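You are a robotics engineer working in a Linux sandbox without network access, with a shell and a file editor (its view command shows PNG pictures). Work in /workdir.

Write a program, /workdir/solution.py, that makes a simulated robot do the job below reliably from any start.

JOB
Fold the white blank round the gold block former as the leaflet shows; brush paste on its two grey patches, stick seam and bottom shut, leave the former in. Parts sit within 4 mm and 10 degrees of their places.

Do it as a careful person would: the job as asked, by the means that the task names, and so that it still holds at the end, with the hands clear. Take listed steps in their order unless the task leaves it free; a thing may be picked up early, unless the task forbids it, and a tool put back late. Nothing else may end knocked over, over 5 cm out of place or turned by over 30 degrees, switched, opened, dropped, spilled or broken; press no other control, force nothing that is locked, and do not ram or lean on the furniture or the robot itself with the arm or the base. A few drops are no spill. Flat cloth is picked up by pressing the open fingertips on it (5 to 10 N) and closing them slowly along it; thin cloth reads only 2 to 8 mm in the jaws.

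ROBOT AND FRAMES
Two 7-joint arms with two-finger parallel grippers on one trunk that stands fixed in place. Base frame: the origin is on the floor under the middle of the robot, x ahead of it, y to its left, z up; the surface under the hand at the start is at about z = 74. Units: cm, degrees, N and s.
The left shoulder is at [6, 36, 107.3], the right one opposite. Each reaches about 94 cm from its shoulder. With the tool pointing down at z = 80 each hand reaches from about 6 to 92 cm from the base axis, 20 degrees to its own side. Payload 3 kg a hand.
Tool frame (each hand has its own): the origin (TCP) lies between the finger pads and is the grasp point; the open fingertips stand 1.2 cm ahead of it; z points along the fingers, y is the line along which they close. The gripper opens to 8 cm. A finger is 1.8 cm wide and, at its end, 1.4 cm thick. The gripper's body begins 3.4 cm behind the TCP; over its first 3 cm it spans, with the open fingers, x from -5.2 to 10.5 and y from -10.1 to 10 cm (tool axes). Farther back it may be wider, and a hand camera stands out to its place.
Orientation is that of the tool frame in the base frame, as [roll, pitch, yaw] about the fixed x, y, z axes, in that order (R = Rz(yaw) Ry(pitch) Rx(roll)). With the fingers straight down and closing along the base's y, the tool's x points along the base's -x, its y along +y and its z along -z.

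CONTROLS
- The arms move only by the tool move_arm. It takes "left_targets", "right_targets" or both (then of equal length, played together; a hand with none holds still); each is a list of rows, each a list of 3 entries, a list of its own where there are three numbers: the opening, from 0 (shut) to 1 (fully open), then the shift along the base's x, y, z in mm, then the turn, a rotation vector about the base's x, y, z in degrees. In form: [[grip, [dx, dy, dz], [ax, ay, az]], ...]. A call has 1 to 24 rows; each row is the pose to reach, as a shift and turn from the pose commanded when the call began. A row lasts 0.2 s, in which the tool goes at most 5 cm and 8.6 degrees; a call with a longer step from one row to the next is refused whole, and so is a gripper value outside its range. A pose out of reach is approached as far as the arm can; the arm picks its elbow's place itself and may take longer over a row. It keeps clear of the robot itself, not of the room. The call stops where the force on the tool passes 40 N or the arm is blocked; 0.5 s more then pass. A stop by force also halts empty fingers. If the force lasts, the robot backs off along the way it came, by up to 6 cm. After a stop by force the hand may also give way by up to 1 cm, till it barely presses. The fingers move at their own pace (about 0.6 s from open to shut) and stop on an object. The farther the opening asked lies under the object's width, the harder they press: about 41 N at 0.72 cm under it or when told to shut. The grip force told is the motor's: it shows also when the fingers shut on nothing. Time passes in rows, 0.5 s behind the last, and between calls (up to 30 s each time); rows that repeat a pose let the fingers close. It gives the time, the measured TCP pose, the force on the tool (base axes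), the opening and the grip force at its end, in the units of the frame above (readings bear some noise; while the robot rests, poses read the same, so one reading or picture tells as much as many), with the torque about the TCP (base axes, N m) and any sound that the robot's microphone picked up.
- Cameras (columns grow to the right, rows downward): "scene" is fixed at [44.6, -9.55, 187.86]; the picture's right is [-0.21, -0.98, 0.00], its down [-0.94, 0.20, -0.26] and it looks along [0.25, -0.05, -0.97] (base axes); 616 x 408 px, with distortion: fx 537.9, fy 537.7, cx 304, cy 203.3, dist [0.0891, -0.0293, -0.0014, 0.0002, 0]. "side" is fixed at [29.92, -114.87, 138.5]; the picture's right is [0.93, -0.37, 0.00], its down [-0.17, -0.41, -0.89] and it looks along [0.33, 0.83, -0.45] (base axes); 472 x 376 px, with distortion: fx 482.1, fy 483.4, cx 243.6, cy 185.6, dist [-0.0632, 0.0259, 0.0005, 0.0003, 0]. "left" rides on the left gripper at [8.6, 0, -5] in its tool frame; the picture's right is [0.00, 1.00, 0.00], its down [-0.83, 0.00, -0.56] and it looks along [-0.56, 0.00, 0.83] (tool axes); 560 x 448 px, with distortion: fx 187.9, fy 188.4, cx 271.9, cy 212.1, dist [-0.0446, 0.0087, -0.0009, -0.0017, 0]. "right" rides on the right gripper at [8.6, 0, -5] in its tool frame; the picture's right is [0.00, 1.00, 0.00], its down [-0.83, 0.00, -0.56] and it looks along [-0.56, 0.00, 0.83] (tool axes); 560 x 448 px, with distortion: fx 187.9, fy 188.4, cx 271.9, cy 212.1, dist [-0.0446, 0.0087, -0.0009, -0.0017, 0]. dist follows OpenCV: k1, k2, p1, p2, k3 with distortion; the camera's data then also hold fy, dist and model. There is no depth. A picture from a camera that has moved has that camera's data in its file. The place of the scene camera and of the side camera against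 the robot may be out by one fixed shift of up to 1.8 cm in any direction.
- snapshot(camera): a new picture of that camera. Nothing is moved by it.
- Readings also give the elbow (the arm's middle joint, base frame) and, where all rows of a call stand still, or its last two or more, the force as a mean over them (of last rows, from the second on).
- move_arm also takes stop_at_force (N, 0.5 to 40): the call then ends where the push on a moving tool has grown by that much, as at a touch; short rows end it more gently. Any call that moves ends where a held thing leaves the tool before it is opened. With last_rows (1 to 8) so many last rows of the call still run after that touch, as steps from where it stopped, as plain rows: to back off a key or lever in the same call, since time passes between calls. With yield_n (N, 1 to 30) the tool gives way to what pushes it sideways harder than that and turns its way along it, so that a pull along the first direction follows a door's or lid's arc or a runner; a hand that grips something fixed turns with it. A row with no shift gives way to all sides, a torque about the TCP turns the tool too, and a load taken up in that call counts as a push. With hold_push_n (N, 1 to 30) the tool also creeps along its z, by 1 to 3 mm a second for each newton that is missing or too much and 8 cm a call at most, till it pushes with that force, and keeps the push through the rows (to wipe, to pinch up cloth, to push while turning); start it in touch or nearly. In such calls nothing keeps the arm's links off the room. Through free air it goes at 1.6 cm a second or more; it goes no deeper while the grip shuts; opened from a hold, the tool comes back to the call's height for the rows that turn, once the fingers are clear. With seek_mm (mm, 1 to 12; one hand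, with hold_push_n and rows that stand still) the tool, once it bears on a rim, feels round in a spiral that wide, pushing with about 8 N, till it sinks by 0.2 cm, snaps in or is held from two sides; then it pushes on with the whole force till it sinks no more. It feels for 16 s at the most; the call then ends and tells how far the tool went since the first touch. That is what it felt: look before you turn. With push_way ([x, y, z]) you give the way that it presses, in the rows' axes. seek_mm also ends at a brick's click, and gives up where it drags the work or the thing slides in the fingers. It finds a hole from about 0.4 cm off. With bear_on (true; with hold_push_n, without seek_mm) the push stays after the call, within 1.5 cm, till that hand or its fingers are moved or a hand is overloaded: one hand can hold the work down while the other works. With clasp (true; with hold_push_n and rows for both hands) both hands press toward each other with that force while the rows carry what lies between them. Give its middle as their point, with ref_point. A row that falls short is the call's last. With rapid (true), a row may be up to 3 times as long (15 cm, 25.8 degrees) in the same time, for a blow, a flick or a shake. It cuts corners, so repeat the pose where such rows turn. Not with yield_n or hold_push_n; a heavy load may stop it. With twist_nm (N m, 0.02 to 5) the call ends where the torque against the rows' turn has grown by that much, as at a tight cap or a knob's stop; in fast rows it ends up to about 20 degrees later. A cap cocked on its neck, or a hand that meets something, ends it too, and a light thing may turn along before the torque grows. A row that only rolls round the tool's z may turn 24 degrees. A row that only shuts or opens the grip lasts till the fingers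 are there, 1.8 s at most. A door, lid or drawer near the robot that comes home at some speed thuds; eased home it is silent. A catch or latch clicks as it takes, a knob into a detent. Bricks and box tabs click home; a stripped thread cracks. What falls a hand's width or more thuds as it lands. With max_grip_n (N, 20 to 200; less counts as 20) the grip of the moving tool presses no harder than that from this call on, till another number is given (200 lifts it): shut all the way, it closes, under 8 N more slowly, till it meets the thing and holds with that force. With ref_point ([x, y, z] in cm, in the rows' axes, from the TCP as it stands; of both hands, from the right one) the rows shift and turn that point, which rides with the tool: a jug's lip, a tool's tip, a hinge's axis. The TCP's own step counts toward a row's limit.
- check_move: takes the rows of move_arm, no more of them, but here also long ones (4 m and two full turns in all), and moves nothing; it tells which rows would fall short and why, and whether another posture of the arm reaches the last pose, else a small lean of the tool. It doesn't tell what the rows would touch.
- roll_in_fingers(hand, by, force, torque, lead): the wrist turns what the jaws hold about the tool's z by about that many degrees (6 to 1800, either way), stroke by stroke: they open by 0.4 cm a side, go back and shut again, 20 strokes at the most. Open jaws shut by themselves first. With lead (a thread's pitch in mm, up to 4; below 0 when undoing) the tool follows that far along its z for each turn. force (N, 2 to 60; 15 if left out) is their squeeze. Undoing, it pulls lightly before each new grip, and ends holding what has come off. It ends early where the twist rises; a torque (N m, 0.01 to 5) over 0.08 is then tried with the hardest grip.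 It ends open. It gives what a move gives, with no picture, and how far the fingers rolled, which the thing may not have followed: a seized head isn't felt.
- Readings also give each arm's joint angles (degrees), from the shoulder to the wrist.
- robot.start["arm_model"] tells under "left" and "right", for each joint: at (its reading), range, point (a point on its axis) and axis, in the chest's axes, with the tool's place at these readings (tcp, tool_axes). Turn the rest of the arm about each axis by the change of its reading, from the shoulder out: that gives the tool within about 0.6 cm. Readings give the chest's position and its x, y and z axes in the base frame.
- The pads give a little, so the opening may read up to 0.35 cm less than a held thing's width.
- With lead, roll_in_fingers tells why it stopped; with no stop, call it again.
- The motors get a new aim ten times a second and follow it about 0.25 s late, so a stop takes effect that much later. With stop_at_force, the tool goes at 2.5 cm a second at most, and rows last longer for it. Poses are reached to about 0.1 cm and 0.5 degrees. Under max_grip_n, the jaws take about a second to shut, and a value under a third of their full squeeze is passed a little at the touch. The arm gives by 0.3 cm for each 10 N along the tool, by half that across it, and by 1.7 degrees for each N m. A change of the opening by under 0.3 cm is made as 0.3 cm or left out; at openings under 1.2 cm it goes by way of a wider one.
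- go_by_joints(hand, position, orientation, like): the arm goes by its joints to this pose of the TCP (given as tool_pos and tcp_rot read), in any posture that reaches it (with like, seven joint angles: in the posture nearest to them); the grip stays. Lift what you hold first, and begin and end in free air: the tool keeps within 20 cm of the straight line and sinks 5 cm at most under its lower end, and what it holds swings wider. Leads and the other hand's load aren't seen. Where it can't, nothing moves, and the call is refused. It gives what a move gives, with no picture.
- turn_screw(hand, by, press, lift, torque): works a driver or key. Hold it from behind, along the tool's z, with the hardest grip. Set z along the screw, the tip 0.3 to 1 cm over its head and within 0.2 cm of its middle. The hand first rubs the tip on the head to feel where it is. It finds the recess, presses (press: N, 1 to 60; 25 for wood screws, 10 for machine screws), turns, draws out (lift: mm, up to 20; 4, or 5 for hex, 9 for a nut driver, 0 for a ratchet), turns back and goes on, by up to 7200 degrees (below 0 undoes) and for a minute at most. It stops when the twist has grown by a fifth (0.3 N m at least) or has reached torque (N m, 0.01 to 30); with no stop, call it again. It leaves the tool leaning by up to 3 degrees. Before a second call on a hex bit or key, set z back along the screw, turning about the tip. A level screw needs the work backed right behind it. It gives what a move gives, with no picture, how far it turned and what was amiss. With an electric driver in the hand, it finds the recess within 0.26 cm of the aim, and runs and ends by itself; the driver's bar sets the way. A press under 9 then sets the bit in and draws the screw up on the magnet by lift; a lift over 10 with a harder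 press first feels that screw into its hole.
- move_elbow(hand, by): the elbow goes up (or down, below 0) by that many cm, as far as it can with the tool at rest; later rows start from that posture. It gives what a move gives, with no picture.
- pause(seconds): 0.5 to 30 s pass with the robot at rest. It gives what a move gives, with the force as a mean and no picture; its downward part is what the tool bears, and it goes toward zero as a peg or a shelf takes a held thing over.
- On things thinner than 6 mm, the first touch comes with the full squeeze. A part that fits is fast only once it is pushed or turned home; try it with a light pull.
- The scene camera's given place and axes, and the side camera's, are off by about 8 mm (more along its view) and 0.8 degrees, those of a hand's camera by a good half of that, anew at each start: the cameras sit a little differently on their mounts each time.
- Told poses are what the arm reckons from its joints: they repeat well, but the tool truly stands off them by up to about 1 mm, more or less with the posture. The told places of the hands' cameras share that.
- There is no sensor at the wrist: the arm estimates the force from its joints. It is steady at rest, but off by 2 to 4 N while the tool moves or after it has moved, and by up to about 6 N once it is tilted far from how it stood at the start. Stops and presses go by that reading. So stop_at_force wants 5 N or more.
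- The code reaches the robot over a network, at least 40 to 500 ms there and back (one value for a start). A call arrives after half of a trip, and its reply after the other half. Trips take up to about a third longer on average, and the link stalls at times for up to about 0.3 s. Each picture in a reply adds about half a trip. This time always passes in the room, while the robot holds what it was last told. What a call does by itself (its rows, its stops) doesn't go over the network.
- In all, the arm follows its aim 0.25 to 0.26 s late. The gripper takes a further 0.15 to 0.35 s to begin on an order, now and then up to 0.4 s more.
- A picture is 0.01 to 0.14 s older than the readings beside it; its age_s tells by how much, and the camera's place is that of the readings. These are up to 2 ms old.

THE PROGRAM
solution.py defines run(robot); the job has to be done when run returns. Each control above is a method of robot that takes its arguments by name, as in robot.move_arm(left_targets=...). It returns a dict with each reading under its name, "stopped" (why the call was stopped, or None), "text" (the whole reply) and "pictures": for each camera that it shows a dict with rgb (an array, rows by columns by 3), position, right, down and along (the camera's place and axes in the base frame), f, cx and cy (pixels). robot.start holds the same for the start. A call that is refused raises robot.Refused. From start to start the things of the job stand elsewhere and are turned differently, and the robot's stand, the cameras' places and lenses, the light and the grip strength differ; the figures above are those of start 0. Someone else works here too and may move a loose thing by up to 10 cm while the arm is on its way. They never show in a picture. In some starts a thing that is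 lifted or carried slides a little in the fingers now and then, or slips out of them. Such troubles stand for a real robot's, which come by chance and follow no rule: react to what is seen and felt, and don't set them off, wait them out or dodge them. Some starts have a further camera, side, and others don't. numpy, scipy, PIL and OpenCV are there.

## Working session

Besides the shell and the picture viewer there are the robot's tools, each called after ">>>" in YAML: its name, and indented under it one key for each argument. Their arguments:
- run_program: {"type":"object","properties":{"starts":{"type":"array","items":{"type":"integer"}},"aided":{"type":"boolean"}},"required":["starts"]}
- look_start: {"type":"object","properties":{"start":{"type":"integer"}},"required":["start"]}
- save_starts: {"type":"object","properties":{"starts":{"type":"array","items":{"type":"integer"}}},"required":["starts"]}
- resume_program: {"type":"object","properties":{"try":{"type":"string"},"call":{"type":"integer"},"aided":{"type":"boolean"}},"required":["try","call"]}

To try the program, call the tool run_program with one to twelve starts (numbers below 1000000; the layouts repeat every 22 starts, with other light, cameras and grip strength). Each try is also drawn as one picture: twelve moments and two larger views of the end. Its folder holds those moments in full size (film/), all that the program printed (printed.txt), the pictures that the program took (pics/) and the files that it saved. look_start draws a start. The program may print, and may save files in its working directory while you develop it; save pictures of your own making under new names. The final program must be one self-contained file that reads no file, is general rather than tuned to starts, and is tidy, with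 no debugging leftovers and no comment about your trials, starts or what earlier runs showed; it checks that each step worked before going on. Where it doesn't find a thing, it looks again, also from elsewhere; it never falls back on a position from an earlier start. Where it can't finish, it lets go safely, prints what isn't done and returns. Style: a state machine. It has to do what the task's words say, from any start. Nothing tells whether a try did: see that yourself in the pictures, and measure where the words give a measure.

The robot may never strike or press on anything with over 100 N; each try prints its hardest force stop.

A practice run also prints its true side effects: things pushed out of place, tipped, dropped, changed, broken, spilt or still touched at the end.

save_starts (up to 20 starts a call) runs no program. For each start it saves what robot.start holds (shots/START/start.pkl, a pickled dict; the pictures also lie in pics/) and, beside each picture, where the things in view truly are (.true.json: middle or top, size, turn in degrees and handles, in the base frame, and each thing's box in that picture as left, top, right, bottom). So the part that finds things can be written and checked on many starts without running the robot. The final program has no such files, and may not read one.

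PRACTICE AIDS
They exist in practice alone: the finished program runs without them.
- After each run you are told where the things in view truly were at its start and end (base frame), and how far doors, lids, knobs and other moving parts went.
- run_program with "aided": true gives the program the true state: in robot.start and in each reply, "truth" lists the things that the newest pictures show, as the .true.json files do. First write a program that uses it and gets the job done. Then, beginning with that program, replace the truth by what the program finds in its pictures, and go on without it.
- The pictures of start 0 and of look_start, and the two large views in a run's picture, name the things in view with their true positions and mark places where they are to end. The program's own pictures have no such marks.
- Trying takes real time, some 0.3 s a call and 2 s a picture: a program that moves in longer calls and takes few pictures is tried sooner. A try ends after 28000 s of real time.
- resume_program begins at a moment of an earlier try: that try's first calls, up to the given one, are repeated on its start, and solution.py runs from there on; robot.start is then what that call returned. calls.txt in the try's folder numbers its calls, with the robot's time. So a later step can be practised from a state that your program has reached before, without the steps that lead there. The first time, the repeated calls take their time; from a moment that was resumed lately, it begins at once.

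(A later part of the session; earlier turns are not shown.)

```bash
cd /workdir; cat src/f_job.py
```

```text
# ---------------------------------------------------------------- the job

BRUSH_GRIP, DIPPED = 3.6, 1.2
ABOVE_TABLE = np.array([58, -20, TABLE + 28, 130, 0, 0])
UPRIGHT_HOLDS = ((95, -15), (110, -20), (125, -25))
LEVEL_AZIMUTHS = (290, 305, 320)
STROKES = {'seam': ((19, 2.6, 1.9), (19, 14.6, 1.9), 0.6), 'bottom': ((-1.2, -2.7, 1.1), (1.2, -2.7, 1.1), 0.3)}
# The paste sticks for a few minutes only: so old, in seconds, may it be when the folding begins.
FRESH = {'seam': 150, 'bottom': 60}
TUCK_R = 1.7
SURVEYS = ((48, 14, -22), (54, 8, -28), (42, 24, -14))
STEPS = ('setting the former on the blank', 'pasting the patches', 'sticking the seam', 'sticking the bottom')
# How the creases may stand when the folding has been broken off, and where it is taken up again.
STAGES = (OPEN, (3.6, 8.1, 52, 52, 24, 24, 21.5, 25.5), (52, 52, 56, 56, 24, 24, 21.5, 25.5),
          (90, 90, 90, 90, 57, 57, 21.5, 25.5), (90, 90, 90, 90, 57, 57, 45, 35), (90,) * 8)
REDO = {'fold_wall': 'fold_wall', 'fold_front': 'fold_front', 'press_seam': 'fold_front', 'fold_tucks': 'fold_tucks',
        'fold_inner': 'fold_tucks', 'fold_outer': 'fold_inner', 'press_bottom': 'fold_inner', 'inspect': 'fold_inner'}
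# For each group of states: the state that follows a setback, and how often each may be entered.
GROUPS = ((('survey', 'choose', 'slide_blank', 'slide_former', 'relay', 'seat', 'check_paste'), 'survey', 12),
          (('take_brush', 'stroke', 'dip', 'find_brush', 'move_brush', 'lift_brush'), 'find_brush', 15),
          (REDO, 'review', 3), (('review',), 'review', 8), (('retreat',), 'finish', 25))
FALLBACK = {name: fallback for names, fallback, _ in GROUPS for name in names}
LIMIT = {name: limit for names, _, limit in GROUPS for name in names}


def arc(centre, a0, a1, r0, r1, step=5):
    n = int(np.ceil(abs(a1 - a0) / step)) + 1
    return [(centre[0] + r * cosd(a), centre[1] + r * sind(a))
            for a, r in zip(np.linspace(a0, a1, n), np.linspace(r0, r1, n))]


class Job:
    """The state machine: each state is a method that returns the next state."""

    def __init__(self, robot):
        self.robot, self.arms = robot, Arms(robot)
        self.eyes = {hand: Eye() for hand in HANDS}
        self.blank = Thing('blank', blank_model, PAPER, OPEN)
        self.former = Thing('former', former_model, GOLD)
        self.pot = Thing('paste pot', pot_model, BLUE)
        self.open_pot = Thing('open pot', open_pot_model, PAPER)
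        self.brush = Brush()
        self.layout = None
        self.pasted = dict.fromkeys(PATCHES, -np.inf)
        self.hold = self.held = self.brush_near = None
        self.brush_out = False
        self.steps_done = 0
        self.failed = self.redo = None
        self.visits = Counter()

    def run(self, state=None):
        state = state or self.survey
        while state != self.finish:
            self.visits[state.__name__] += 1
            state = self.enter(state) if self.visits[state.__name__] <= LIMIT[state.__name__] else self.finish
        self.finish()

    def enter(self, state):
        try:
            return state()
        except (Setback, self.robot.Refused) as setback:
            print(f'{state.__name__}: {setback}')
            self.failed = state.__name__
            self.redo = REDO.get(self.failed, self.redo)
            return self.retreat

    # ------------------------------------------------------------ after a setback, and at the end

    def let_go(self, hand):
        """Set down what a hand holds, and draw the hand out the way its fingers point."""
        arms = self.arms
        if arms.holds(hand):
            arms.move(hand, (*arms.pose[hand][:2], TABLE + 1.5), step=0.5, stop_at_force=7)
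            arms.grip(hand, arms.width(hand) + 1.2)
        if arms.pose[hand][2] < TABLE + 14:
            arms.play(arms.path(hand).by((0, 0, 0.8), 0.4).by(-4 * tool(*arms.pose[hand][3:])[:, 2], 1).rise(14))

    def retreat(self):
        """Get the hands clear after a setback. A brush that is still held by its handle goes back to the pot."""
        arms, fallback = self.arms, FALLBACK[self.failed]
        if fallback == 'find_brush':
            if self.failed != 'find_brush':
                self.brush_near = min((arms.pose[hand] for hand in HANDS), key=lambda pose: pose[2])[:2]
            if self.failed in ('stroke', 'dip') and arms.holds(BRUSH_HAND) and self.visits['retreat'] % 4:
                arms.rise(BRUSH_HAND, 18)
                return self.dip
        for hand in HANDS:
            self.let_go(hand)
        return getattr(self, fallback)

    def finish(self):
        for action in (self.let_go, self.arms.park):
            for hand in HANDS:
                try:
                    action(hand)
                except (Setback, self.robot.Refused) as setback:
                    print(f'The {hand} hand did not get clear: {setback}')
        undone = STEPS[self.steps_done:] + ('putting the brush back',) * self.brush_out
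        print('Not done: ' + ', '.join(undone) if undone else 'The bag is folded and stuck, with the former in it.')

    # ------------------------------------------------------------ looking

    def look(self, hand):
        return View(self.robot.snapshot(camera=hand)['pictures'][hand], self.eyes[hand])

    def others(self, thing):
        return [t for t in (self.blank, self.former) if t is not thing]

    def locate(self, thing, view, good=0.8):
        """Find a thing in a view, near where it is expected or else anywhere. Gives how far it is off."""
        before = thing.frame
        (share,), (number,) = fit(thing, [view], self.others(thing), (1.5, 0.8, 0.4, 0.2))
        if share < good or number < 8:
            if search(thing, [view], self.others(thing)) < 0.65:
                thing.put(before)
                raise Setback(f'the {thing.name} is not to be seen')
            fit(thing, [view], self.others(thing))
        return norm(before.offset(thing.frame) * [1, 1, 0.15 * (not thing.round)])

    def circle(self, hand, xy, height):
        """Three views of a place, with the camera on different sides of it."""
        hover, views = within_reach(hand, (*xy, TABLE + height, 0, 0, 0)), []
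        self.arms.park(OTHER[hand])
        for turn in (0, -85, 85):
            self.arms.move(hand, np.r_[hover[:3], 180 + bearing(hand, hover) / 2 + turn, 0, 0], opening=8)
            views.append(self.look(hand))
        return views

    def calibrate(self, hand):
        """See the blank from three sides, which tells how the camera sits on the hand."""
        thing = self.blank
        views = self.circle(hand, thing.frame(CENTROID)[:2], 27)
        eye, known = self.eyes[hand], thing.frame
        for _ in range(2):
            shares, _ = fit(thing, views, self.others(thing), (2, 1.2, 0.6, 0.3, 0.2), calibrate=True)
            eye.calibrated = shares.min() > 0.8
            if eye.calibrated:
                return views
            eye.mount = np.zeros(6)
            search(thing, views, self.others(thing), [known])
        raise Setback(f'the views of the {thing.name} do not agree')

    def survey(self):
        """Find the three things and map the bare table."""
        x, left, right = SURVEYS[(self.visits['survey'] - 1) % len(SURVEYS)]
        views = []
        for hand in HANDS:
            self.arms.rise(hand, 24)
        for tilt in (5, -15):
            self.arms.play(*[self.arms.path(hand).to((x, y, 107, 180, tilt, 0), opening=8)
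                             for hand, y in zip(HANDS, (left, right))])
            views += [self.look(hand) for hand in HANDS]
        for thing, others in ((self.former, []), (self.blank, [self.former]), (self.pot, [])):
            if search(thing, views[2:], others, [thing.frame] + [other.frame.moved(0, -HOME) for other in others]) < 0.6:
                raise Setback(f'the {thing.name} is not to be seen')
        self.calibrate('left')
        close = self.calibrate('right')
        for thing in (self.former, self.pot):
            fit(thing, [views[3]] + close, self.others(thing), (2, 1, 0.5, 0.3))
        self.layout = Layout(views + close, self.blank, self.former, self.pot)
        return self.choose

    # ------------------------------------------------------------ the former onto the blank

    def seated(self, slack):
        """Whether the blank lies where it is to be folded, with the former in its place on it."""
        offset = self.blank.frame.moved(0, SEAT).offset(self.former.frame)
        return self.layout.at_site(self.blank.frame, slack) and (abs(offset) < slack * np.array([0.14, 0.25, 0.8])).all()

    def choose(self):
        """Decide what brings the blank, with the former on it, nearer to where it is folded."""
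        blank, former = self.blank.frame, self.former.frame
        if self.seated(min(1 + 0.3 * max(0, self.visits['seat'] - 2), 2)):
            self.steps_done = 1
            return self.take_brush if self.stale() else self.check_paste
        if not self.layout.loadable(blank):
            return self.slide_blank
        if sides('right', former, blank.moved(0, HOME)):
            return self.seat
        if sides('left', former) or sides('right', former):
            return self.relay
        return self.slide_former

    def slide(self, hand, point, shift):
        """Press the shut fingertips on a point and draw it along the table."""
        arms = self.arms
        arms.park(OTHER[hand])
        poses = [np.r_[point - tool(bearing(hand, point), tilt) @ (0, 0, 1.2), bearing(hand, point), tilt, 0]
                 for tilt in range(0, 41, 5)]
        pose = next((p for p in poses if spare_reach(hand, p) > 1), poses[-1])
        arms.rise(hand, 22)
        arms.move(hand, within_reach(hand, pose + 16 * UP), opening=0)
        arms.settle(arms.path(hand).to(pose + 1.2 * UP, step=2.5))
        if not arms.touch(hand, (0, 0, -1.6)):
            raise Setback('nothing lies under the fingers')
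        arms.shift(hand, (0, 0, -0.25))
        arms.shift(hand, np.r_[shift, 0], step=1)
        arms.rise(hand, 24)

    def slide_blank(self):
        shift = self.layout.blank_shift()
        frame = self.blank.frame
        self.slide('right', frame(CENTROID), 1.1 * shift)
        self.blank.put(Frame(*(frame.xy + shift), frame.yaw))
        self.arms.move('right', within_reach('right', np.r_[self.blank.frame(CENTROID)[:2], TABLE + 26, 260, 0, 0]), opening=8)
        self.locate(self.blank, self.look('right'))
        return self.choose

    def slide_former(self):
        frame = self.former.frame
        hand = max(HANDS, key=lambda h: spare_reach(h, holding(frame, 1)))
        spot = self.layout.former_spot(lambda s: 500 * (max(spare_reach(h, holding(s, 1)) for h in HANDS) < 3))
        self.slide(hand, frame((0, 0, 5.3)), spot.xy - frame.xy)
        self.former.put(spot)
        self.arms.move(hand, within_reach(hand, np.r_[spot.xy, TABLE + 24, self.arms.pose[hand][3], 0, 0]), opening=8)
        self.locate(self.former, self.look(hand))
        return self.choose

    def grasp_former(self, hand, side):
        """Take the former by the bridge between its pockets. Gives False if it was found elsewhere."""
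        arms = self.arms
        arms.rise(hand, 18)
        arms.move(hand, within_reach(hand, holding(self.former.frame, side, 14)), opening=3.7)
        if self.locate(self.former, self.look(hand)) > 2.5:
            raise Setback('the former is not where it was')
        frame = self.former.frame
        arms.settle(arms.path(hand).to(holding(frame, side, 6), holding(frame, side, 2.6), step=2.5))
        if arms.move(hand, holding(frame, side), step=0.5, stop_at_force=9):
            raise Setback('the fingers missed the pockets')
        arms.grip(hand, 0)
        self.check_hold(hand, BRIDGE, 'former')

    def check_hold(self, hand, width, name):
        if not width - 0.5 < self.arms.width(hand) < width + 0.2:
            raise Setback(f'the {name} is not in the fingers')

    def carry_former(self, hand, side, target):
        """Lift the held former and set it down at a frame."""
        arms = self.arms
        lift = 1 if norm(self.former.frame.offset(target) * [1, 1, 0.2]) < 4 else 7
        arms.shift(hand, (0, 0, lift), step=1.5)
        arms.move(hand, holding(target, side, lift), step=3)
        self.check_hold(hand, BRIDGE, 'former')
        arms.settle(arms.path(hand).to(holding(target, side, 0.7), step=1.5))
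        if not arms.touch(hand, (0, 0, -1.3)):
            raise Setback('the former met nothing to stand on')
        self.former.put(target)

    def release_former(self, hand):
        self.arms.grip(hand, 3.7)
        self.arms.shift(hand, (0, 0, 2.5), step=1)
        self.arms.rise(hand, 24)

    def relay(self):
        """Set the former down where the right hand can take it on to the blank."""
        hand = 'left' if sides('left', self.former.frame) else 'right'
        self.arms.park(OTHER[hand])
        frame, seat = self.former.frame, self.blank.frame.moved(0, HOME)

        def cost(spot):
            onward = all(sides('right', spot.moved(0, 0, t), seat) for t in (-4, 4))
            return 500 * (not (onward and sides(hand, frame, spot) and spare_reach('right', holding(spot, 1)) > 2))
        spot = self.layout.former_spot(cost, (0, -30, 30, -60, 60))
        side = min(sides(hand, frame, spot), key=lambda s: abs(wrap(frame.yaw + 90 * s - mid_azimuth(hand, frame.xy))))
        self.grasp_former(hand, side)
        self.carry_former(hand, side, spot)
        self.release_former(hand)
        self.locate(self.former, self.look(hand))
        return self.choose

    def seat(self):
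        """Put the former on the back panel and, still holding it, draw the blank to the site."""
        arms, hand, blank = self.arms, 'right', self.blank.frame
        arms.park('left')
        options = sides(hand, self.former.frame, blank.moved(0, HOME))
        if self.layout.at_site(blank):
            way, seat = [], blank.moved(0, SEAT)
            side = min(options, key=lambda s: abs(near(blank.yaw + 90 * s, mid_azimuth(hand, seat.xy)) - arms.pose[hand][3]))
        else:
            (_, way), side = min(((self.layout.drag_way(s), s) for s in options), key=lambda pair: pair[0][0])
            seat = blank.moved(0, HOME)
        self.grasp_former(hand, side)
        self.carry_former(hand, side, seat)
        if way:
            level = arms.pose[hand][2] - TABLE - GRASP
            arms.shift(hand, (0, 0, -0.15))
            arms.move(hand, *[holding(f.moved(0, HOME), side, level - 0.15) for f in way])
            arms.shift(hand, (0, 0, 0.15))
            self.blank.put(way[-1])
            self.former.put(way[-1].moved(0, HOME))
        self.release_former(hand)
        view = self.look(hand)
        self.locate(self.former, view)
        self.locate(self.blank, view)
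        return self.choose
```

```bash
cd /workdir; cat src/g_paste.py src/h_fold.py
```

```text
    # ------------------------------------------------------------ paste

    def stale(self):
        """The patches that have no paste, or none that would stay wet until they are shut."""
        return [patch for patch in PATCHES if self.arms.time - self.pasted[patch] > FRESH[patch]]

    def over_pot(self, lift=0.0, back=0.0):
        """The pose that holds the brush in the pot, or higher, and some way back toward the wrist.

        The part of the brush that is level with the pot's mouth is kept in its middle.
        """
        (az, tilt), (cap, tip) = self.hold, self.held
        xy = self.pot.frame.xy - np.sign(tilt) * back * np.array([cosd(az), sind(az)])
        return BASE.pose((*xy, DIPPED + max(lift, SHANK)), az, tilt, cap + (tip - cap) * min(lift / SHANK, 1))

    def brush_in_hand(self, pose):
        """Where the brush's cap and tip are in the axes of a hand at a pose."""
        return (self.brush.cap + np.outer((0, SHANK), self.brush.axis) - pose[:3]) @ tool(*pose[3:])

    def approach_pot(self):
        """Bring the empty hand near the pot, leaning away from the table's side, and look."""
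        arms = self.arms
        for self.hold in UPRIGHT_HOLDS:
            self.held = np.outer((BRUSH_GRIP, BRUSH_GRIP + SHANK), (0, 0, -1)) @ tool(*self.hold)
            if spare_reach(BRUSH_HAND, self.over_pot()) > 2:
                break
        arms.park(OTHER[BRUSH_HAND])
        arms.rise(BRUSH_HAND, 24)
        arms.travel(BRUSH_HAND, ABOVE_TABLE)
        arms.move(BRUSH_HAND, self.over_pot(12, 14), opening=5)
        return self.look(BRUSH_HAND)

    def brush_in_pot(self, view):
        return np.nan_to_num(view.share(BLUE, self.pot.frame(disc(1.6, 6.6)))).mean() > 0.1

    def locate_pot(self, view):
        """Find the pot, with or without the brush in it."""
        pot = self.open_pot if self.brush_out else self.pot
        pot.put(self.pot.frame)
        self.locate(pot, view, good=0.7 if self.brush_out else 0.55)
        self.pot.put(pot.frame)

    def take_brush(self):
        arms, hand = self.arms, BRUSH_HAND
        self.locate_pot(self.approach_pot())
        arms.move(hand, self.over_pot(8), step=2.5)
        self.locate_pot(self.look(hand))
        arms.settle(arms.path(hand).to(self.over_pot(5), self.over_pot(), step=2))
        arms.grip(hand, 0)
        self.check_hold(hand, HANDLE, 'brush')
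        self.brush_out = True
        return self.stroke

    def watch_brush(self, view):
        """Note how the brush sits in the fingers, should it have slid in them."""
        pose = self.arms.pose[BRUSH_HAND]
        cap, tip = pose[:3] + self.held @ tool(*pose[3:]).T
        ahead, _, up = (tip - cap) @ rz(pose[3])
        self.brush.place(cap, pose[3], np.degrees(np.arctan2(up, ahead)))
        (share,), (number,) = fit(self.brush, [view], (), (1.2, 0.6, 0.3, 0.2))
        DEBUG('held', share, number, norm(self.brush_in_hand(pose) - self.held))
        if share > 0.75 and number > 30 and norm(self.brush_in_hand(pose) - self.held).max() > 0.4:
            self.held = self.brush_in_hand(pose)

    def stroke(self):
        """Draw the brush from the pot and along a patch."""
        arms, hand, patch = self.arms, BRUSH_HAND, self.stale()[0]
        start, end, step = STROKES[patch]

        def brush(point, lift=0.0):
            return self.blank.frame.pose(np.add(point, (0, 0, lift)), 100, self.hold[1], self.held[1])
        arms.play(arms.path(hand).to(self.over_pot(7), step=1.5).to(self.over_pot(7, 12), step=3).to(brush(start, 6.5)))
        self.watch_brush(self.look(hand))
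        arms.settle(arms.path(hand).to(brush(start, 1), step=2))
        arms.play(arms.path(hand).to(brush(start), step=0.35).stay(0.4).to(brush(end), step=step).stay(0.4).rise(17))
        self.check_hold(hand, HANDLE, 'brush')
        self.pasted[patch] = arms.time
        return self.dip

    def dip(self):
        """Put the held brush into the pot, and leave it there unless another stroke is due."""
        arms, hand, upright = self.arms, BRUSH_HAND, self.hold[1] < 0
        arms.play(arms.path(hand).to(self.over_pot(7, 12)).to(self.over_pot(7, 0 if upright else 12), step=2.5))
        view = self.look(hand)
        self.watch_brush(view)
        self.locate_pot(view)
        if norm((arms.pose[hand] - self.over_pot(7))[:3]) > 0.3:
            arms.settle(arms.path(hand).to(self.over_pot(7), step=2))
        met = arms.move(hand, self.over_pot(SHANK), self.over_pot(0.05), step=0.5, stop_at_force=10)
        if met and (arms.pose[hand] - self.over_pot())[2] > 1:
            raise Setback('the brush does not go into the pot')
        if upright and self.stale():
            return self.stroke
        arms.play(arms.path(hand).stay(1, opening=4).to(self.over_pot(10), step=2.5).to(self.over_pot(12, 12)))
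        self.brush_out = not self.brush_in_pot(self.look(hand))
        return self.find_brush if self.brush_out else self.check_paste

    def check_paste(self):
        """See that both patches are pasted and that the former is still in its place."""
        view = self.view_bag(*self.line_up())
        DEBUG('paste', [paste_cover(self.blank, view, p) for p in PATCHES])
        for patch in PATCHES:
            if paste_cover(self.blank, view, patch) < 0.5:
                self.pasted[patch] = -np.inf
        if not self.seated(2.5):
            return self.survey
        if self.stale():
            return self.take_brush
        self.steps_done = 2
        return self.fold_wall

    # ------------------------------------------------------------ a fallen brush

    def find_brush(self):
        """See whether the brush stands in the pot, or else where it has come to lie."""
        view = self.approach_pot()
        self.brush_out = not self.brush_in_pot(view)
        self.locate_pot(view)
        if not self.brush_out:
            return self.check_paste
        self.arms.move(BRUSH_HAND, self.over_pot(14, 18))
        pot, bag = self.pot.frame.xy, self.blank.frame(CENTROID)[:2]
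        for x, y in (self.brush_near, pot, bag, bag + (15, -10), bag + (0, 15)):
            views = self.circle(BRUSH_HAND, (x, max(y, pot[1] + 10)), 22)
            if search_brush(self.brush, views, self.others(self.brush)) > 0.55:
                self.brush_near = self.brush.cap[:2]
                DEBUG('brush', self.brush.cap, self.brush.state[2], self.brush.state[4] * 10)
                flat = self.brush.state[3] < CAP + 0.5 and abs(self.brush.state[4] - 1.26) < 1
                spare_moves = self.visits['move_brush'] - self.visits['lift_brush']
                handy = flat and self.layout.lift_cost(self.brush.frame) < 3 + 6 * max(spare_moves, 0)
                return self.lift_brush if handy and spare_moves > -2 else self.move_brush
        raise Setback('the brush is not to be seen')

    def move_brush(self):
        """Pinch the brush by the rim of its cap, and lay it where there is room to take its handle."""
        arms, brush = self.arms, self.brush
        rise = 10 * brush.state[4]
        axes = rz(brush.state[2]) @ ry(np.clip(rise, -13, 13) - rise)
        point = brush.cap + 1.75 * np.cross(brush.axis, axes[:, 1]) + 0.7 * axes[:, 2]
        ways = [(hand, side, np.r_[point, tool_angles(axes @ tool(90 * side))]) for hand in HANDS[::-1] for side in (1, -1)]
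        ways = [(hand, side, pose, self.layout.brush_spot(brush.frame, hand, side)) for hand, side, pose in ways
                if reachable(hand, pose)]
        if not ways:
            raise Setback('the brush lies out of reach')
        hand, side, pose, (_, spot) = min(ways, key=lambda way: way[3][0] + 30 * (way[0] != BRUSH_HAND))
        arms.park(OTHER[hand])
        arms.play(arms.path(hand).rise(20).to(pose + 16 * UP, opening=2.5))
        arms.settle(arms.path(hand).to(pose + 6 * UP, step=2.5))
        if arms.move(hand, pose, step=0.5, stop_at_force=8) and (arms.pose[hand] - pose)[2] > 0.6:
            raise Setback('the fingers cannot get down to the brush')
        arms.grip(hand, 0)
        arms.play(arms.path(hand).rise(13, 1.5).to(pinching(spot, side, 8), step=3).to(pinching(spot, side, 1), step=1.5))
        arms.touch(hand, (0, 0, -1.1))
        self.brush_near = spot.xy
        arms.play(arms.path(hand).stay(1.2, opening=2.5).by((0, 0, 2), 0.7).rise(22))
        return self.find_brush

    def lift_brush(self):
        """Take the lying brush by its handle, so that the hand has to lie nearly level to stand it up."""
        arms, hand, brush = self.arms, BRUSH_HAND, self.brush
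        pose = lifting(brush.frame)
        arms.move(hand, pose + 18 * UP, opening=4)
        arms.settle(arms.path(hand).to(pose + 4 * UP, step=2.5))
        if arms.move(hand, pose, step=0.5, stop_at_force=8) and (arms.pose[hand] - pose)[2] > 0.4:
            raise Setback('the fingers cannot get down to the brush')
        arms.grip(hand, 0)
        self.check_hold(hand, HANDLE, 'brush')
        self.held = self.brush_in_hand(arms.pose[hand]) * [1, 0, 1]
        axis = self.held[1] - self.held[0]
        for az in LEVEL_AZIMUTHS:
            self.hold = az, min(76, np.degrees(np.arctan2(-axis[0], axis[2])))
            if spare_reach(hand, self.over_pot()) > 5:
                break
        arms.play(arms.path(hand).rise(20, 1.5).to(np.r_[ABOVE_TABLE[:2], TABLE + 20, self.hold[0], 0, 0]))
        return self.dip

    # ------------------------------------------------------------ the tube

    def finger(self, hand, *where, **how):
        return finger(self.blank.frame, hand, *where, **how)

    def look_at_bag(self, path, *others, y=7):
        """End a path of the wall hand, played together with any other, with a look at the bag."""
        self.arms.play(path.to(self.finger(WALL_HAND, (-9, y, 14)), opening=8), *others)
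        return self.look(WALL_HAND)

    def view_bag(self, path, *others, y=7):
        """The same, finding the bag and the former anew."""
        view = self.look_at_bag(path, *others, y=y)
        self.locate_bag(view)
        return view

    def locate_bag(self, view):
        before = self.blank.frame
        inside = before.offset(self.former.frame)
        self.locate(self.blank, view)
        if not self.layout.at_site(self.blank.frame, 4):
            self.blank.put(before)
            raise Setback('the blank is not where it is to be folded')
        self.former.put(self.blank.frame.moved(*inside))
        self.locate(self.former, view)

    def line_up(self):
        """Give the paths on which both hands begin their work at the bag."""
        arms = self.arms
        arms.rise(WALL_HAND, 20)
        arms.travel(WALL_HAND, self.blank.frame.pose((-18, 4, 24), 0))
        return arms.path(WALL_HAND), arms.path(FRONT_HAND).rise(18).to(self.finger(FRONT_HAND, (20, 5.5, 18)))

    def review(self):
        """After a setback, see where the bag lies and how its creases stand, and take the folding up again."""
        self.arms.park(FRONT_HAND)
        view, blank = self.look_at_bag(*self.line_up(), y=(7, 3, 11)[self.visits['review'] % 3]), self.blank
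        before, inside = blank.frame, blank.frame.offset(self.former.frame)
        blank.doubt[-2:] = 10

        def likeness(angles):
            blank.angles = np.array(angles, float)
            blank.state = np.r_[before.xy, before.yaw, angles]
            return fit(blank, [view], [self.former], (3, 1.5, 0.8, 0.4, 0.2))[0][0]
        DEBUG('stages', [likeness(s) for s in STAGES])
        if likeness(max(STAGES, key=likeness)) < 0.7:
            blank.put(before)
            raise Setback('the bag is not to be made out')
        self.former.put(blank.frame.moved(*inside))
        self.locate_bag(view)
        return getattr(self, self.redo)

    def expect(self, angle, *creases):
        for name in creases:
            self.blank.angles[CREASES.index(name)] = self.blank.state[3 + CREASES.index(name)] = angle

    def check_fold(self, view, slack, *creases):
        """See that the table shows where the paper would be if these creases stood at a slack angle."""
        DEBUG(creases[0], bared(self.blank, view, creases, slack))
        if bared(self.blank, view, creases, slack) < 0.2:
            raise Setback(f'the {creases[0]} crease is not folded')

    def check_bearing(self, hand):
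        DEBUG('bear', self.arms.force(hand)[2])
        if self.arms.force(hand)[2] < 4:
            raise Setback('the finger does not bear on the bag')

    def fold_wall(self):
        """Raise the left side and crease the seam flap over the former, which the other hand backs."""
        arms = self.arms

        def wall(x, z, at=UPPER):
            return self.finger(WALL_HAND, (x, 9, z), at=at)

        def stop(x, z):
            return self.finger(FRONT_HAND, (x, 5.5, z))
        arms.settle(arms.path(WALL_HAND).to(wall(-16, 10), opening=8).stay().to(wall(-15, 1.6), step=2),
                    arms.path(FRONT_HAND).to(stop(14, 14), stop(7, 6), opening=0).stay().to(stop(5.05, 3.5), step=1))
        path = arms.path(WALL_HAND).to(*[wall(*p) for p in arc((-5, 0), 167.5, 86, 7.36, 7.36)], step=1)
        arms.play(path.to(wall(-3.6, 7.2), wall(-3.9, 5.9, LOWER), wall(-3.5, 5.5, LOWER), wall(-3.5, 5.25, LOWER), step=0.4))
        arms.move(FRONT_HAND, stop(9, 8), stop(23, 8))
        arms.wait(8)
        arms.move(WALL_HAND, wall(-4.5, 7, LOWER), wall(-8, 7.5, LOWER), wall(-12, 6), step=1.5)
        self.expect(52, 'left', 'seam')
        self.check_fold(self.look(WALL_HAND), 25, 'left', 'seam')
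        return self.fold_front

    def fold_front(self):
        """Hold the left side up, and bring the right side and the front over onto the seam flap."""
        arms = self.arms

        def wall(x, z, tilt=45):
            return self.finger(WALL_HAND, (x, 10.5, z), tilt)

        def front(x, z, at=UPPER):
            return self.finger(FRONT_HAND, (x, 5.5, z), np.interp(z, (2.5, 7), (36, 45)) if x > 5 else 45, at=at)
        arms.settle(arms.path(WALL_HAND).to(wall(-12, 6), wall(-11, 3.2), step=2, opening=8),
                    arms.path(FRONT_HAND).to(front(23, 8), opening=0).to(front(22.5, 1.4), step=2))
        up = arc((-5, 0), 140, 88, 4.9, 4.5)
        holder = arms.path(WALL_HAND).to(*[wall(*p, t) for p, t in zip(up, np.linspace(45, 65, len(up)))], step=1)
        up = arc((5, 0), 5.4, 30, 14.85, 14.5, 3) + arc((5, 0), 34, 55, 14.3, 13.2, 4) + arc((5, 0), 59, 110, 13.2, 12.9, 4)
        over = arc((5, 5.7), 135, 160, 6.3, 7.4, 4) + arc((5, 5.7), 162, 182, 7.5, 8.3, 2.5)
        folder = arms.path(FRONT_HAND).to(*[front(*p) for p in up], step=1.2)
        arms.play(holder, folder.to(*[front(*p, LOWER) for p in over], step=1))
        arms.wait(6)
        arms.play(arms.path(WALL_HAND).to(wall(-14, 7, 60), step=1))
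        return self.press_seam

    def press_seam(self):
        """Press the seam once more, farther along, and see that the tube stays shut."""
        arms, hand = self.arms, FRONT_HAND
        seam = self.finger(hand, (-3.4, 10.5, HEIGHT - 0.4), at=LOWER)
        arms.play(arms.path(hand).by((0, 0, 1.5), 0.5).to(seam + 1.5 * UP).stay().to(seam, step=0.4).stay(2.6))
        away = arms.path(hand).by((0, 0, 2), 0.7).to(self.finger(hand, (12, 10, 12)), opening=8)
        self.expect(90, *CREASES[:4])
        self.check_fold(self.view_bag(arms.path(WALL_HAND).after(away), away), 75, *CREASES[:4])
        self.steps_done = 3
        return self.fold_tucks

    # ------------------------------------------------------------ the bottom

    def former_end(self):
        return self.blank.frame.offset(self.former.frame)[1] + FORMER_HALF

    def pinning(self, hand):
        """The path on which one finger comes to hold the bag down, the other one just behind the former."""
        behind = max(self.former_end() + 0.55, HOME + FORMER_HALF + 0.85)
        pin = self.finger(hand, (SIDE[hand] * 3.4, behind - 7.9, HEIGHT - 0.6), 45, 0, LOWER, -4, -9)
        return self.arms.path(hand).to(pin + 4 * UP, opening=8).to(pin + 1.8 * UP, step=1.5)

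    def pin(self, hand):
        return self.arms.path(hand).by((0, 0, -1.8), 0.4).stay()

    def fold_tuck(self, hand):
        """Press a tuck past square, so that it stays far enough in for the inner flap to slide over it.

        Gives the paths on which this hand and the other one leave.
        """
        arms, frame, other = self.arms, self.blank.frame, OTHER[hand]
        path = arms.path(hand).to(self.finger(hand, (SIDE[hand] * 12, 6, 12)), tucking(frame, hand, 10, -1.8, 8), opening=8)
        arms.settle(path.to(tucking(frame, hand, 6, -1.8), step=1.5), self.pinning(other))
        pin = self.pin(other)
        angles = np.linspace(20, 110 + 6 * self.visits['fold_tucks'], 13)
        way = [tucking(frame, hand, 5 - TUCK_R * sind(a), 0.26 - TUCK_R * cosd(a)) for a in angles]
        arms.play(arms.path(hand).to(way[0], step=0.5).after(pin).to(*way[1:], step=0.5), pin)
        self.check_bearing(other)
        arms.wait(5.5)
        self.expect(57, 'left_tuck' if hand == WALL_HAND else 'right_tuck')
        path = arms.path(hand).to(tucking(frame, hand, 3.8, -1.5), tucking(frame, hand, 7, -2.5), step=1)
        lift = arms.path(other).after(path).by((0, 0, 2), 0.7)
        return path.to(tucking(frame, hand, 12, -2, 10, 45), step=2.5), lift

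    def fold_tucks(self):
        path, lift = self.fold_tuck(WALL_HAND)
        self.view_bag(path, lift.to(self.finger(FRONT_HAND, (12, 10, 12))))
        path, lift = self.fold_tuck(FRONT_HAND)
        self.view_bag(lift, path.to(self.blank.frame.pose((13, -2, 10), 0)).to(self.blank.frame.pose((11, -2, 4), 0), step=2))
        view = self.look(FRONT_HAND)
        for tuck in ('right_tuck', 'left_tuck'):
            self.check_fold(view, 24, tuck)
        return self.fold_inner

    def fold_inner(self):
        """Fold the inner flap down and keep it there with one finger, the other one holding the bag down."""
        arms, hand, other = self.arms, FRONT_HAND, WALL_HAND

        def inner(x, y, z, top):
            return self.finger(hand, (x, y, z), 55, 0, LOWER, -4, np.degrees(np.arcsin((top - z) / 8)))

        def flap(angle, top=6.2):
            r, x = (np.interp(angle, (66, 90), ends) for ends in ((2.2, 1.6), (2.5, 3.25)))
            return inner(x, 0.08 - r * cosd(angle), HEIGHT - r * sind(angle), top)
        path = arms.path(hand).rise(10).to(inner(9, -2, 9, 10), inner(2.5, -2, 6.5, 7.5), opening=8)
        arms.settle(path.stay().to(flap(5, 6.8), step=1), self.pinning(other))
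        arms.play(self.pin(other))
        self.check_bearing(other)
        if arms.move(hand, *[flap(a) for a in np.linspace(10, 70, 13)], step=0.3, stop_at_force=7):
            raise Setback('the inner flap catches on the tucks')
        path = arms.path(hand).to(*[flap(a) for a in (77, 84, 90, 95)], flap(95, HEIGHT - 0.35), step=0.3)
        lift = arms.path(other).after(path).by((0, 0, 2), 0.7)
        arms.play(path, lift.to(self.finger(other, (-13, 8, 11)), self.scooping(-6, 8, -8)))
        self.check_bearing(hand)
        self.expect(85, 'right_tuck', 'left_tuck', 'inner')
        self.check_fold(self.look(other), 35, 'inner')
        return self.fold_outer

    def scooping(self, y, z, x=-1):
        """The pose that brings one finger of the open hand to the outside of the outer flap."""
        return self.finger(WALL_HAND, (x, y, z), 35, 55, edge=-4)

    def fold_outer(self):
        """Raise the outer flap past the finger on the inner one, while the bag is still held down."""
        arms, hand = self.arms, WALL_HAND
        arms.settle(arms.path(hand).to(self.scooping(-5.5, 4), step=2).to(self.scooping(-5.2, 1.22), step=0.6))
        way = [(-3.7, 1.22)] + arc((0, 0), 157, 130, 3.55, 3.2) + arc((0, 0), 126, 98, 3.2, 3.1, 4)
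        if arms.move(hand, *[self.scooping(*p) for p in way], step=0.5, stop_at_force=8):
            raise Setback('the outer flap is blocked')
        arms.play(arms.path(hand).to(*[self.scooping(*p) for p in arc((0, 0), 95, 88.5, 3.1, 3.1, 3)]).stay(2))
        return self.press_bottom

    def press_bottom(self):
        """Push the former home from the open end, against the finger on the outer flap."""
        arms, hand, other, frame = self.arms, WALL_HAND, FRONT_HAND, self.blank.frame
        end = self.former_end()

        def behind(y, z=3.5):
            return frame.pose((0, y + 0.9, z), 90)
        path = arms.path(other).by(rz(frame.yaw) @ (1, 0, 1), 0.5).by(rz(frame.yaw) @ (5, 0, 5), 2)
        arms.settle(path.to(frame.pose((6, 23, 14), 90), behind(end + 2.5, 7.5), opening=4))
        if arms.move(other, behind(end + 2.5), behind(HOME + FORMER_HALF + 0.4), step=0.5, stop_at_force=14):
            raise Setback('the former does not go home')
        if not arms.touch(other, rz(frame.yaw) @ (0, -1.3, 0)):
            raise Setback('the former does not bear on the bottom')
        DEBUG('push', frame.local(arms.pose[other][:3])[1] - 0.9 - HOME - FORMER_HALF, 'age', arms.time - self.pasted['bottom'])
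        arms.shift(other, rz(frame.yaw) @ (0, -0.2, 0))
        arms.wait(10 * self.visits['press_bottom'])
        arms.play(arms.path(other).to(behind(end + 1), step=1).rise(14))
        arms.play(arms.path(hand).to(self.scooping(-1, 3.1), step=0.5).to(self.scooping(-5, 6), step=2))
        return self.inspect

    def inspect(self):
        arms = self.arms
        arms.park(FRONT_HAND)
        self.expect(90, *CREASES)
        self.former.put(self.blank.frame.moved(0, HOME))
        self.check_fold(self.view_bag(arms.path(WALL_HAND), y=2), 65, 'outer')
        DEBUG('home', self.former_end() - HOME - FORMER_HALF)
        if abs(self.former_end() - HOME - FORMER_HALF) > 0.35:
            raise Setback('the former is not home')
        self.steps_done = 4
        return self.finish
```

```bash
cd /workdir; cat src/y_main.py src/z_debug.py; cat dev/res.py dev/ed.py dev/tl.py dev/lg.py dev/tp.py
```

```text
def run(robot):
    Job(robot).run()


np.set_printoptions(precision=2,suppress=True,linewidth=200)
import pickle,zlib,base64,traceback
RESUME=None
LINE=[]; SAVED=[]; VERBOSE=False
def DEBUG(*a): LINE.append(' '.join(str(np.round(x,2)) if not isinstance(x,str) else x for x in a))
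class Spy:
    def __init__(s,r): s._r=r; s.T={t['name']:t for t in r.start.get('truth',[])}; s.log=[]; s.state=''; s.fresh=set(); s.n=0; s.marks=[]
    def __getattr__(s,k):
        f=getattr(s._r,k)
        if k in('start','Refused'): return f
        def g(**a):
            s.n+=1; r=f(**a)
            if k=='snapshot':
                for t in r.get('truth',[]): s.T[t['name']]=t; s.fresh.add(t['name'])
            elif 'time' in r: s.last=r
            if 'time' in r or k=='snapshot': s.log.append((s.state,k,{x:r[x] for x in r if x.startswith(('left_','right_','time','stopped'))},[t for t in r.get('truth',[])] if k=='snapshot' else None,s.n))
            if k=='move_arm':
                extra=[l for l in r['text'].split('\n') if not l.startswith(('time','left_','right_','chest','left joints','right joints','stops so far'))]
                if extra and not (r['stopped'] and 'stop_at_force' in a and 'left the tool' not in r['stopped']): print('   TEXT',s.n,str(extra)[:140])
            return r
        return g
def angles(T): return ' '.join('%s=%.0f'%(''.join(w[0] for w in k[16:].split()),t['now']) for k,t in sorted(T.items()) if 'now' in t and 'blank' in k)
def trueW(T,fresh):
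    if 'white bag blank' in fresh: b=T['white bag blank']; return Frame(*b['centre'][:2],b['yaw']).moved(0,-8.13)
    if 'white bag blank front' in fresh and 'gold block former' in fresh and T['white bag blank front']['now']>80: return Frame(*T['white bag blank front']['centre'][:2],T['gold block former']['yaw']).moved(0,-8.23)
_enter=Job.enter
def pack(j): return dict(things=[(t.state.copy(),t.angles.copy()) for t in (j.blank,j.former,j.pot)],eyes={h:dict(e.__dict__) for h,e in j.eyes.items()},pose={h:p.copy() for h,p in j.arms.pose.items()},opening=dict(j.arms.opening),
    rest=pickle.loads(pickle.dumps({k:v for k,v in j.__dict__.items() if isinstance(v,(list,tuple,np.ndarray,float,int,str,dict,bool)) and k not in('eyes','visits')})),
    layout=j.layout and (j.layout.table.astype(np.float16),j.layout.room.astype(np.float16),tuple(j.layout.site.xy)))
def enter(j,state):
    s=j.robot; s.state=state.__name__; s.fresh=set(); s.marks.append((s.state,s.n,pack(j))); n=_enter(j,state); T=s.T
    if state.__name__!='choose' and s.fresh:
        o='%s t=%.0f'%(state.__name__,j.arms.reply['time']); W=trueW(T,s.fresh)
        if not VERBOSE and state.__name__ in('fold_wall','press_seam','fold_inner','fold_tucks','stroke','dip') and n!=j.retreat:
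            if state.__name__ not in('stroke','dip'): LINE.append(angles({k:T[k] for k in s.fresh if any(x in k for x in SHOW[state.__name__])}))
            SAVED.extend(LINE); LINE.clear(); return n
        if LINE: o+=' {'+'; '.join(LINE)+'}'; LINE.clear()
        elif state.__name__ in QUIET: return n
        if state.__name__=='find_brush' and 'paste pot brush' in s.fresh: b=T['paste pot brush']; print(o,'true',b['centre'],b['tilt']); return n
        if W: o+=' err%s'%(W.offset(j.blank.frame))
        if 'gold block former' in s.fresh:
            f=T['gold block former']; F=Frame(*f['centre'][:2],f['yaw'])
            if W: o+=' FinW%s'%W.offset(F)
        if state.__name__ not in('survey','seat','relay','slide_blank','slide_former'): o+=' '+angles({k:T[k] for k in s.fresh if any(x in k for x in SHOW.get(state.__name__,'a'))})
        print(o)
    return n
QUIET=('lift_brush','move_brush','survey','take_brush','stroke','seat','dip','relay','slide_blank','slide_former')
SHOW={'check_paste':(),'fold_wall':('outer','side','seam','front'),'press_seam':('side','seam','front'),'fold_tucks':('tuck',),'fold_inner':('inner','tuck'),'inspect':()}
Job.enter=enter
def run(robot):
    s=Spy(robot); j=Job(s)
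    try:
        if RESUME:
            name,s.n,d=pickle.loads(zlib.decompress(base64.b64decode(RESUME)))
            for t,(a,b) in zip((j.blank,j.former,j.pot),d['things']): t.state,t.angles=a,b
            for h,e in d['eyes'].items(): j.eyes[h].__dict__.update(e)
            j.__dict__.update(d['rest']); j.arms.pose=d['pose']; j.arms.opening=d['opening']
            L=j.layout=Layout.__new__(Layout); L.blank,L.former,L.pot=j.blank,j.former,j.pot
            L.table,L.room=d['layout'][0].astype(float),d['layout'][1].astype(float); L.site=Frame(*d['layout'][2],FOLD_YAW)
            j.run(getattr(j,name))
        else: j.run()
    finally: open('saved.txt','w').write('; '.join(SAVED)+'\n'); pickle.dump((s.log,robot.start.get('arm_model'),s.marks),open('log.pkl','wb'))
# usage: res.py run state [nth]  -> builds solution.py resuming there
import sys,pickle,zlib,base64,os
log,_,marks=pickle.load(open(f'/workdir/runs/{sys.argv[1]}/log.pkl','rb'))
m=[x for x in marks if x[0]==sys.argv[2]][int(sys.argv[3]) if len(sys.argv)>3 else 0]
os.system('sh /workdir/build.sh')
s=open('/workdir/solution.py').read().replace('RESUME=None','RESUME=%r'%base64.b64encode(zlib.compress(pickle.dumps(m))))
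open('/workdir/solution.py','w').write(s); print('call',m[1])
def sub(f,*pairs):
    s=open('/workdir/src/'+f).read()
    for a,b in zip(pairs[::2],pairs[1::2]):
        if isinstance(a,tuple):
            i=s.index(a[0]); j=s.index(a[1],i) if a[1] else len(s); s=s[:i]+b+s[j:]
        else:
            assert s.count(a)==1,(f,a,s.count(a)); s=s.replace(a,b)
    open('/workdir/src/'+f,'w').write(s)
import sys,pickle
log,_,marks=pickle.load(open(f'/workdir/runs/{sys.argv[1]}/log.pkl','rb'))
t={};last=0
for st,k,r,_,n in log:
    if 'time' in r: last=r['time']
    t[n]=last
print(' '.join('%s@%d:%.0f'%(m[0],m[1],t.get(m[1],0)) for m in marks),'end',last)
import sys,pickle,numpy as np
np.set_printoptions(precision=1,suppress=True,linewidth=220)
log,_,marks=pickle.load(open(f'/workdir/runs/{sys.argv[1]}/log.pkl','rb'))
for st,k,r,T,n in log:
    if st in sys.argv[2].split(',') and 'time' in r:
        o='%d %s %.0f '%(n,k[:4],r['time'])
        for h in ('left','right'):
            if len(sys.argv)>3 and h not in sys.argv[3]: continue
            o+='| %s %s '%(np.array(r[h+'_tool_pos']),np.array(r[h+'_wrist_force']))
            if len(sys.argv)>3: o+=str(np.array(r[h+'_joint angles']).round().astype(int))
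        print(o,(r.get('stopped') or '')[:20])
# truth of blank/former at each snapshot in given states
import sys,pickle,numpy as np
log,_,marks=pickle.load(open(f'/workdir/runs/{sys.argv[1]}/log.pkl','rb'))
for st,k,r,T,n in log:
    if k=='snapshot' and st in sys.argv[2].split(','):
        T={t['name']:t for t in T}
        print(n,st,*[(k[-6:],T[k]['centre'][:2],T[k].get('yaw')) for k in ('white bag blank','gold block former') if k in T],' '.join('%s=%.0f'%(''.join(w[0] for w in k[16:].split()),t['now']) for k,t in sorted(T.items()) if 'now' in t and 'blank' in k))
```

```bash
cd /workdir; for s in 46 50; do echo == $s; cat runs/050_start$s/printed.txt | cut -c1-260; python3 dev/tl.py 050_start$s; done; cat dev/vis.py; ls runs/050_start46 runs/050_start46/pics | head -40
```

```text
== 46
survey: the views of the blank do not agree
   TEXT 80 ['stopped in row 6 (right hand): the held thing left the tool; the commanded pose is now the measured one']
stroke: the move ended early: stopped in row 6 (right hand): the held thing left the tool; the commanded pose is now the measured one
find_brush t=133 true [80.2, -48.8, 80.8] 0
check_paste t=139 {paste [0. 0.]} err[-0.1   0.   -0.63] FinW[-0.06 10.53 -1.  ] 
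   TEXT 99 ['heard: thud', 'stopped in row 17 (right hand): the held thing left the tool; the commanded pose is now the measured one']
stroke: the move ended early: stopped in row 17 (right hand): the held thing left the tool; the commanded pose is now the measured one
find_brush t=178 {brush [64.98 -7.35 76.21] 297.08 15.41} true [64.8, -6.9, 76.1] 103
find_brush t=228 {brush [68.5  -7.99 76.04] 179.15 14.12} true [69.0, -8.0, 76.1] 103
check_paste t=263 {paste [0. 0.]} err[-0.1   0.02 -0.63] FinW[-0.06 10.53 -1.  ] 
   TEXT 158 ['heard: thud, thud', 'stopped in row 16 (right hand): the held thing left the tool; the commanded pose is now the measured one']
stroke: the move ended early: stopped in row 16 (right hand): the held thing left the tool; the commanded pose is now the measured one
find_brush t=300 {brush [65.27 -7.81 76.21] 295.54 15.06} true [65.0, -7.3, 76.1] 103
find_brush t=350 {brush [68.5  -9.47 76.17] 181.0 13.98} true [69.0, -9.4, 76.1] 103
check_paste t=388 {paste [0. 0.]} err[-0.1   0.04 -0.63] FinW[-0.06 10.53 -1.  ] 
   TEXT 219 ['stopped in row 13 (right hand): the held thing left the tool; the commanded pose is now the measured one']
stroke: the move ended early: stopped in row 13 (right hand): the held thing left the tool; the commanded pose is now the measured one
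find_brush t=426 {brush [ 72.85 -21.78  76.16] 286.95 15.82} true [72.7, -21.3, 76.1] 103
find_brush t=473 {brush [ 71.39 -20.68  76.12] 404.92 13.82} true [71.1, -21.0, 76.1] 103
check_paste t=509 {paste [0. 0.]} err[-0.08  0.04 -0.63] FinW[-0.06 10.53 -1.  ] 
check_paste t=576 {paste [1.   0.84]} err[-0.14  0.04 -0.63] FinW[-0.06 10.53 -1.  ] 
inspect t=734 {push -0.01 age 154.4; outer 0.98; home 0.15} err[ 0.08  0.03 -0.08] FinW[-0.08 10.33  0.  ] 
The bag is folded and stuck, with the former in it.
survey@0:0 retreat@14:20 survey@14:20 choose@36:59 seat@36:59 choose@56:98 seat@56:98 choose@71:116 take_brush@71:116 stroke@79:126 retreat@80:128 find_brush@80:128 check_paste@84:133 take_brush@87:139 stroke@98:155 retreat@99:159 find_brush@99:159 move_brush@111:178 find_brush@120:209 lift_brush@132:228 dip@137:243 check_paste@143:256 take_brush@146:263 stroke@157:279 retreat@158:283 find_brush@158:283 move_brush@170:300 find_brush@179:331 lift_brush@191:350 dip@197:366 check_paste@204:380 take_brush@207:388 stroke@218:404 retreat@219:407 find_brush@219:407 move_brush@231:426 find_brush@239:456 lift_brush@251:473 dip@257:488 check_paste@264:501 take_brush@267:509 stroke@277:524 dip@282:538 stroke@285:546 dip@290:559 check_paste@295:570 fold_wall@298:576 fold_front@306:600 press_seam@313:625 fold_tucks@316:633 fold_inner@329:672 fold_outer@335:691 press_bottom@338:701 inspect@346:728 end 738.0
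== 50
   TEXT 28 ['stopped in row 5 (right hand): the held thing left the tool; the commanded pose is now the measured one']
seat: the move ended early: stopped in row 5 (right hand): the held thing left the tool; the commanded pose is now the measured one
   TEXT 31 ['left hand out of reach, approached as far as the arm can: row 10 (row 10: the arm would meet the other arm; short by 1.6 cm and 0.0 degree
survey: the move ended early: it fell short
   TEXT 82 ['heard: thud', 'stopped in row 16 (right hand): the held thing left the tool; the commanded pose is now the measured one']
stroke: the move ended early: stopped in row 16 (right hand): the held thing left the tool; the commanded pose is now the measured one
find_brush t=164 {brush [60.56 -5.06 75.92] 285.1 -2.04} true [60.4, -4.6, 76.2] 88
find_brush t=213 {brush [ 60.19 -16.84  76.01] 495.72 13.53} true [60.5, -17.1, 76.1] 103
dip: the brush does not go into the pot
dip t=235 {held 0.0 0 [0. 0.]} err[-0.08 -0.   -0.22] FinW[-0.1  10.33  0.  ] ls=10 lt=21 obf=23 sf=22
find_brush t=246 true [64.1, -46.7, 80.8] 0
check_paste t=251 {paste [0. 0.]} err[ 0.04 -0.   -0.01] FinW[-0.1  10.33  0.  ] 
check_paste t=316 {paste [1.   0.84]} err[ 0.01  0.03 -0.  ] FinW[-0.1  10.33  0.  ] 
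fold_inner: the finger does not bear on the bag
review: the former is not to be seen
review t=449 {bear 17.1; bear 3.6; stages [0.12 0.07 0.1  0.87 0.98 0.95]} err[0.15 0.03 0.04] FinW[-0.05 11.13  0.  ] f=88 ibf=48 ls=90 lt=61 obf=23 rs=91 rt=61 sf=89
review t=460 {stages [0.1  0.12 0.15 0.95 0.95 0.93]} err[ 0.11 -0.05  0.24] FinW[-0.05 11.13  0.  ] f=88 ibf=48 ls=90 lt=61 obf=23 rs=91 rt=61 sf=89
inspect t=566 {push -0.04 age 245.0; outer 0.96; home 0.15} err[ 0.05  0.1  -0.02] FinW[-0.1  10.43  0.  ] 
The bag is folded and stuck, with the former in it.
survey@0:0 choose@22:36 seat@22:36 retreat@28:48 survey@29:50 retreat@31:55 survey@31:55 choose@54:94 seat@54:94 choose@73:132 take_brush@73:132 stroke@81:142 retreat@82:146 find_brush@82:146 move_brush@94:164 find_brush@103:194 lift_brush@115:213 dip@120:225 retreat@125:235 find_brush@128:240 check_paste@132:246 take_brush@135:251 stroke@145:266 dip@151:280 stroke@154:288 dip@159:300 check_paste@164:311 fold_wall@167:316 fold_front@175:340 press_seam@182:365 fold_tucks@185:373 fold_inner@198:414 retreat@204:434 review@206:438 retreat@212:449 review@212:449 fold_tucks@218:460 fold_inner@232:502 fold_outer@239:522 press_bottom@242:532 inspect@251:560 end 569.6
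import json,glob,pickle,time,sys
exec(compile(''.join(open(f).read() for f in sorted(glob.glob('/workdir/src/[a-y]_*.py'))),'/workdir/solution.py','exec'))
np.set_printoptions(precision=2,suppress=True,linewidth=200)
def pic(path):
    c=json.load(open(path[:-4]+'.json')); c['rgb']=cv2.imread(path)[:,:,::-1].copy(); return c
def things(): return Thing('blank',blank_model,PAPER,OPEN),Thing('former',former_model,GOLD),Thing('pot',pot_model,BLUE)
def true(T):
    b=T['white bag blank']; f=T['gold block former']
    return Frame(*b['centre'][:2],b['yaw']).moved(0,-8.13),Frame(*f['centre'][:2],f['yaw']),Frame(*T['paste pot']['centre'][:2],0)
def overlay(view,ths,sc=2,reach=.3):
    im=cv2.resize(np.clip(view.rgb,0,255).astype(np.uint8)[:,:,::-1],None,fx=sc,fy=sc,interpolation=cv2.INTER_CUBIC)
    for th in ths:
        mix,n,off,met=view.edges(th,[t for t in ths if t is not th],reach); px=view.project(mix@th.corners(th.state)); m=(px*n).sum(1)-off
        for p,k,e in zip(px,met,m): cv2.circle(im,tuple(np.rint(((p+.5)*sc-.5)*16).astype(int)),20,(0,200,0) if k and abs(e)<.5 else (255,0,0) if k and abs(e)<1 else (0,0,255),-1,cv2.LINE_AA,4)
    return im
def load(run):
    log,_,marks=pickle.load(open(f'/workdir/runs/{run}/log.pkl','rb'))
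    fs=sorted(glob.glob(f'/workdir/runs/{run}/pics/*_left.png')+glob.glob(f'/workdir/runs/{run}/pics/*_right.png'))
    snaps=[l for l in log if l[1]=='snapshot']; fs=fs[len(fs)-len(snaps):]; out=[]
    for l,f in zip(snaps,fs):
        k=max(i for i,m in enumerate(marks) if m[1]<l[4]); d=marks[k][2]; nd=marks[min(k+1,len(marks)-1)][2]
        out.append(dict(state=l[0],file=f,hand=f.split('_')[-1][:-4],T={t['name']:t for t in l[3]},before=d,after=nd,n=l[4],read=[x for x in log if x[4]<l[4] and x[1]!='snapshot'][-1][2]))
    return out
def restore(s,key='before'):
    th=things()
    for t,(a,b) in zip(th,s[key]['things']): t.state,t.angles=a.copy(),b.copy()
    e=Eye(); e.__dict__.update(s['after']['eyes'][s['hand']])
    return th,View(pic(s['file']),e)
TN=dict(zip(CREASES,['right side','front','left side','seam flap','right tuck','left tuck','inner bottom flap','outer bottom flap']))
def tang(T,c): return T.get('white bag blank '+TN[c],{}).get('now')
runs/050_start46:
calls.txt
film
film.png
log.pkl
pics
printed.txt
saved.txt
solution.py

runs/050_start46/pics:
000_left.json
000_left.png
000_right.json
000_right.png
000_scene.json
000_scene.png
000_side.json
000_side.png
002_left.json
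002_left.png
003_right.json
003_right.png
005_left.json
005_left.png
006_right.json
006_right.png
010_left.json
010_left.png
013_left.json
013_left.png
017_left.json
017_left.png
020_left.json
020_left.png
021_right.json
021_right.png
023_left.json
023_left.png
024_right.json
```

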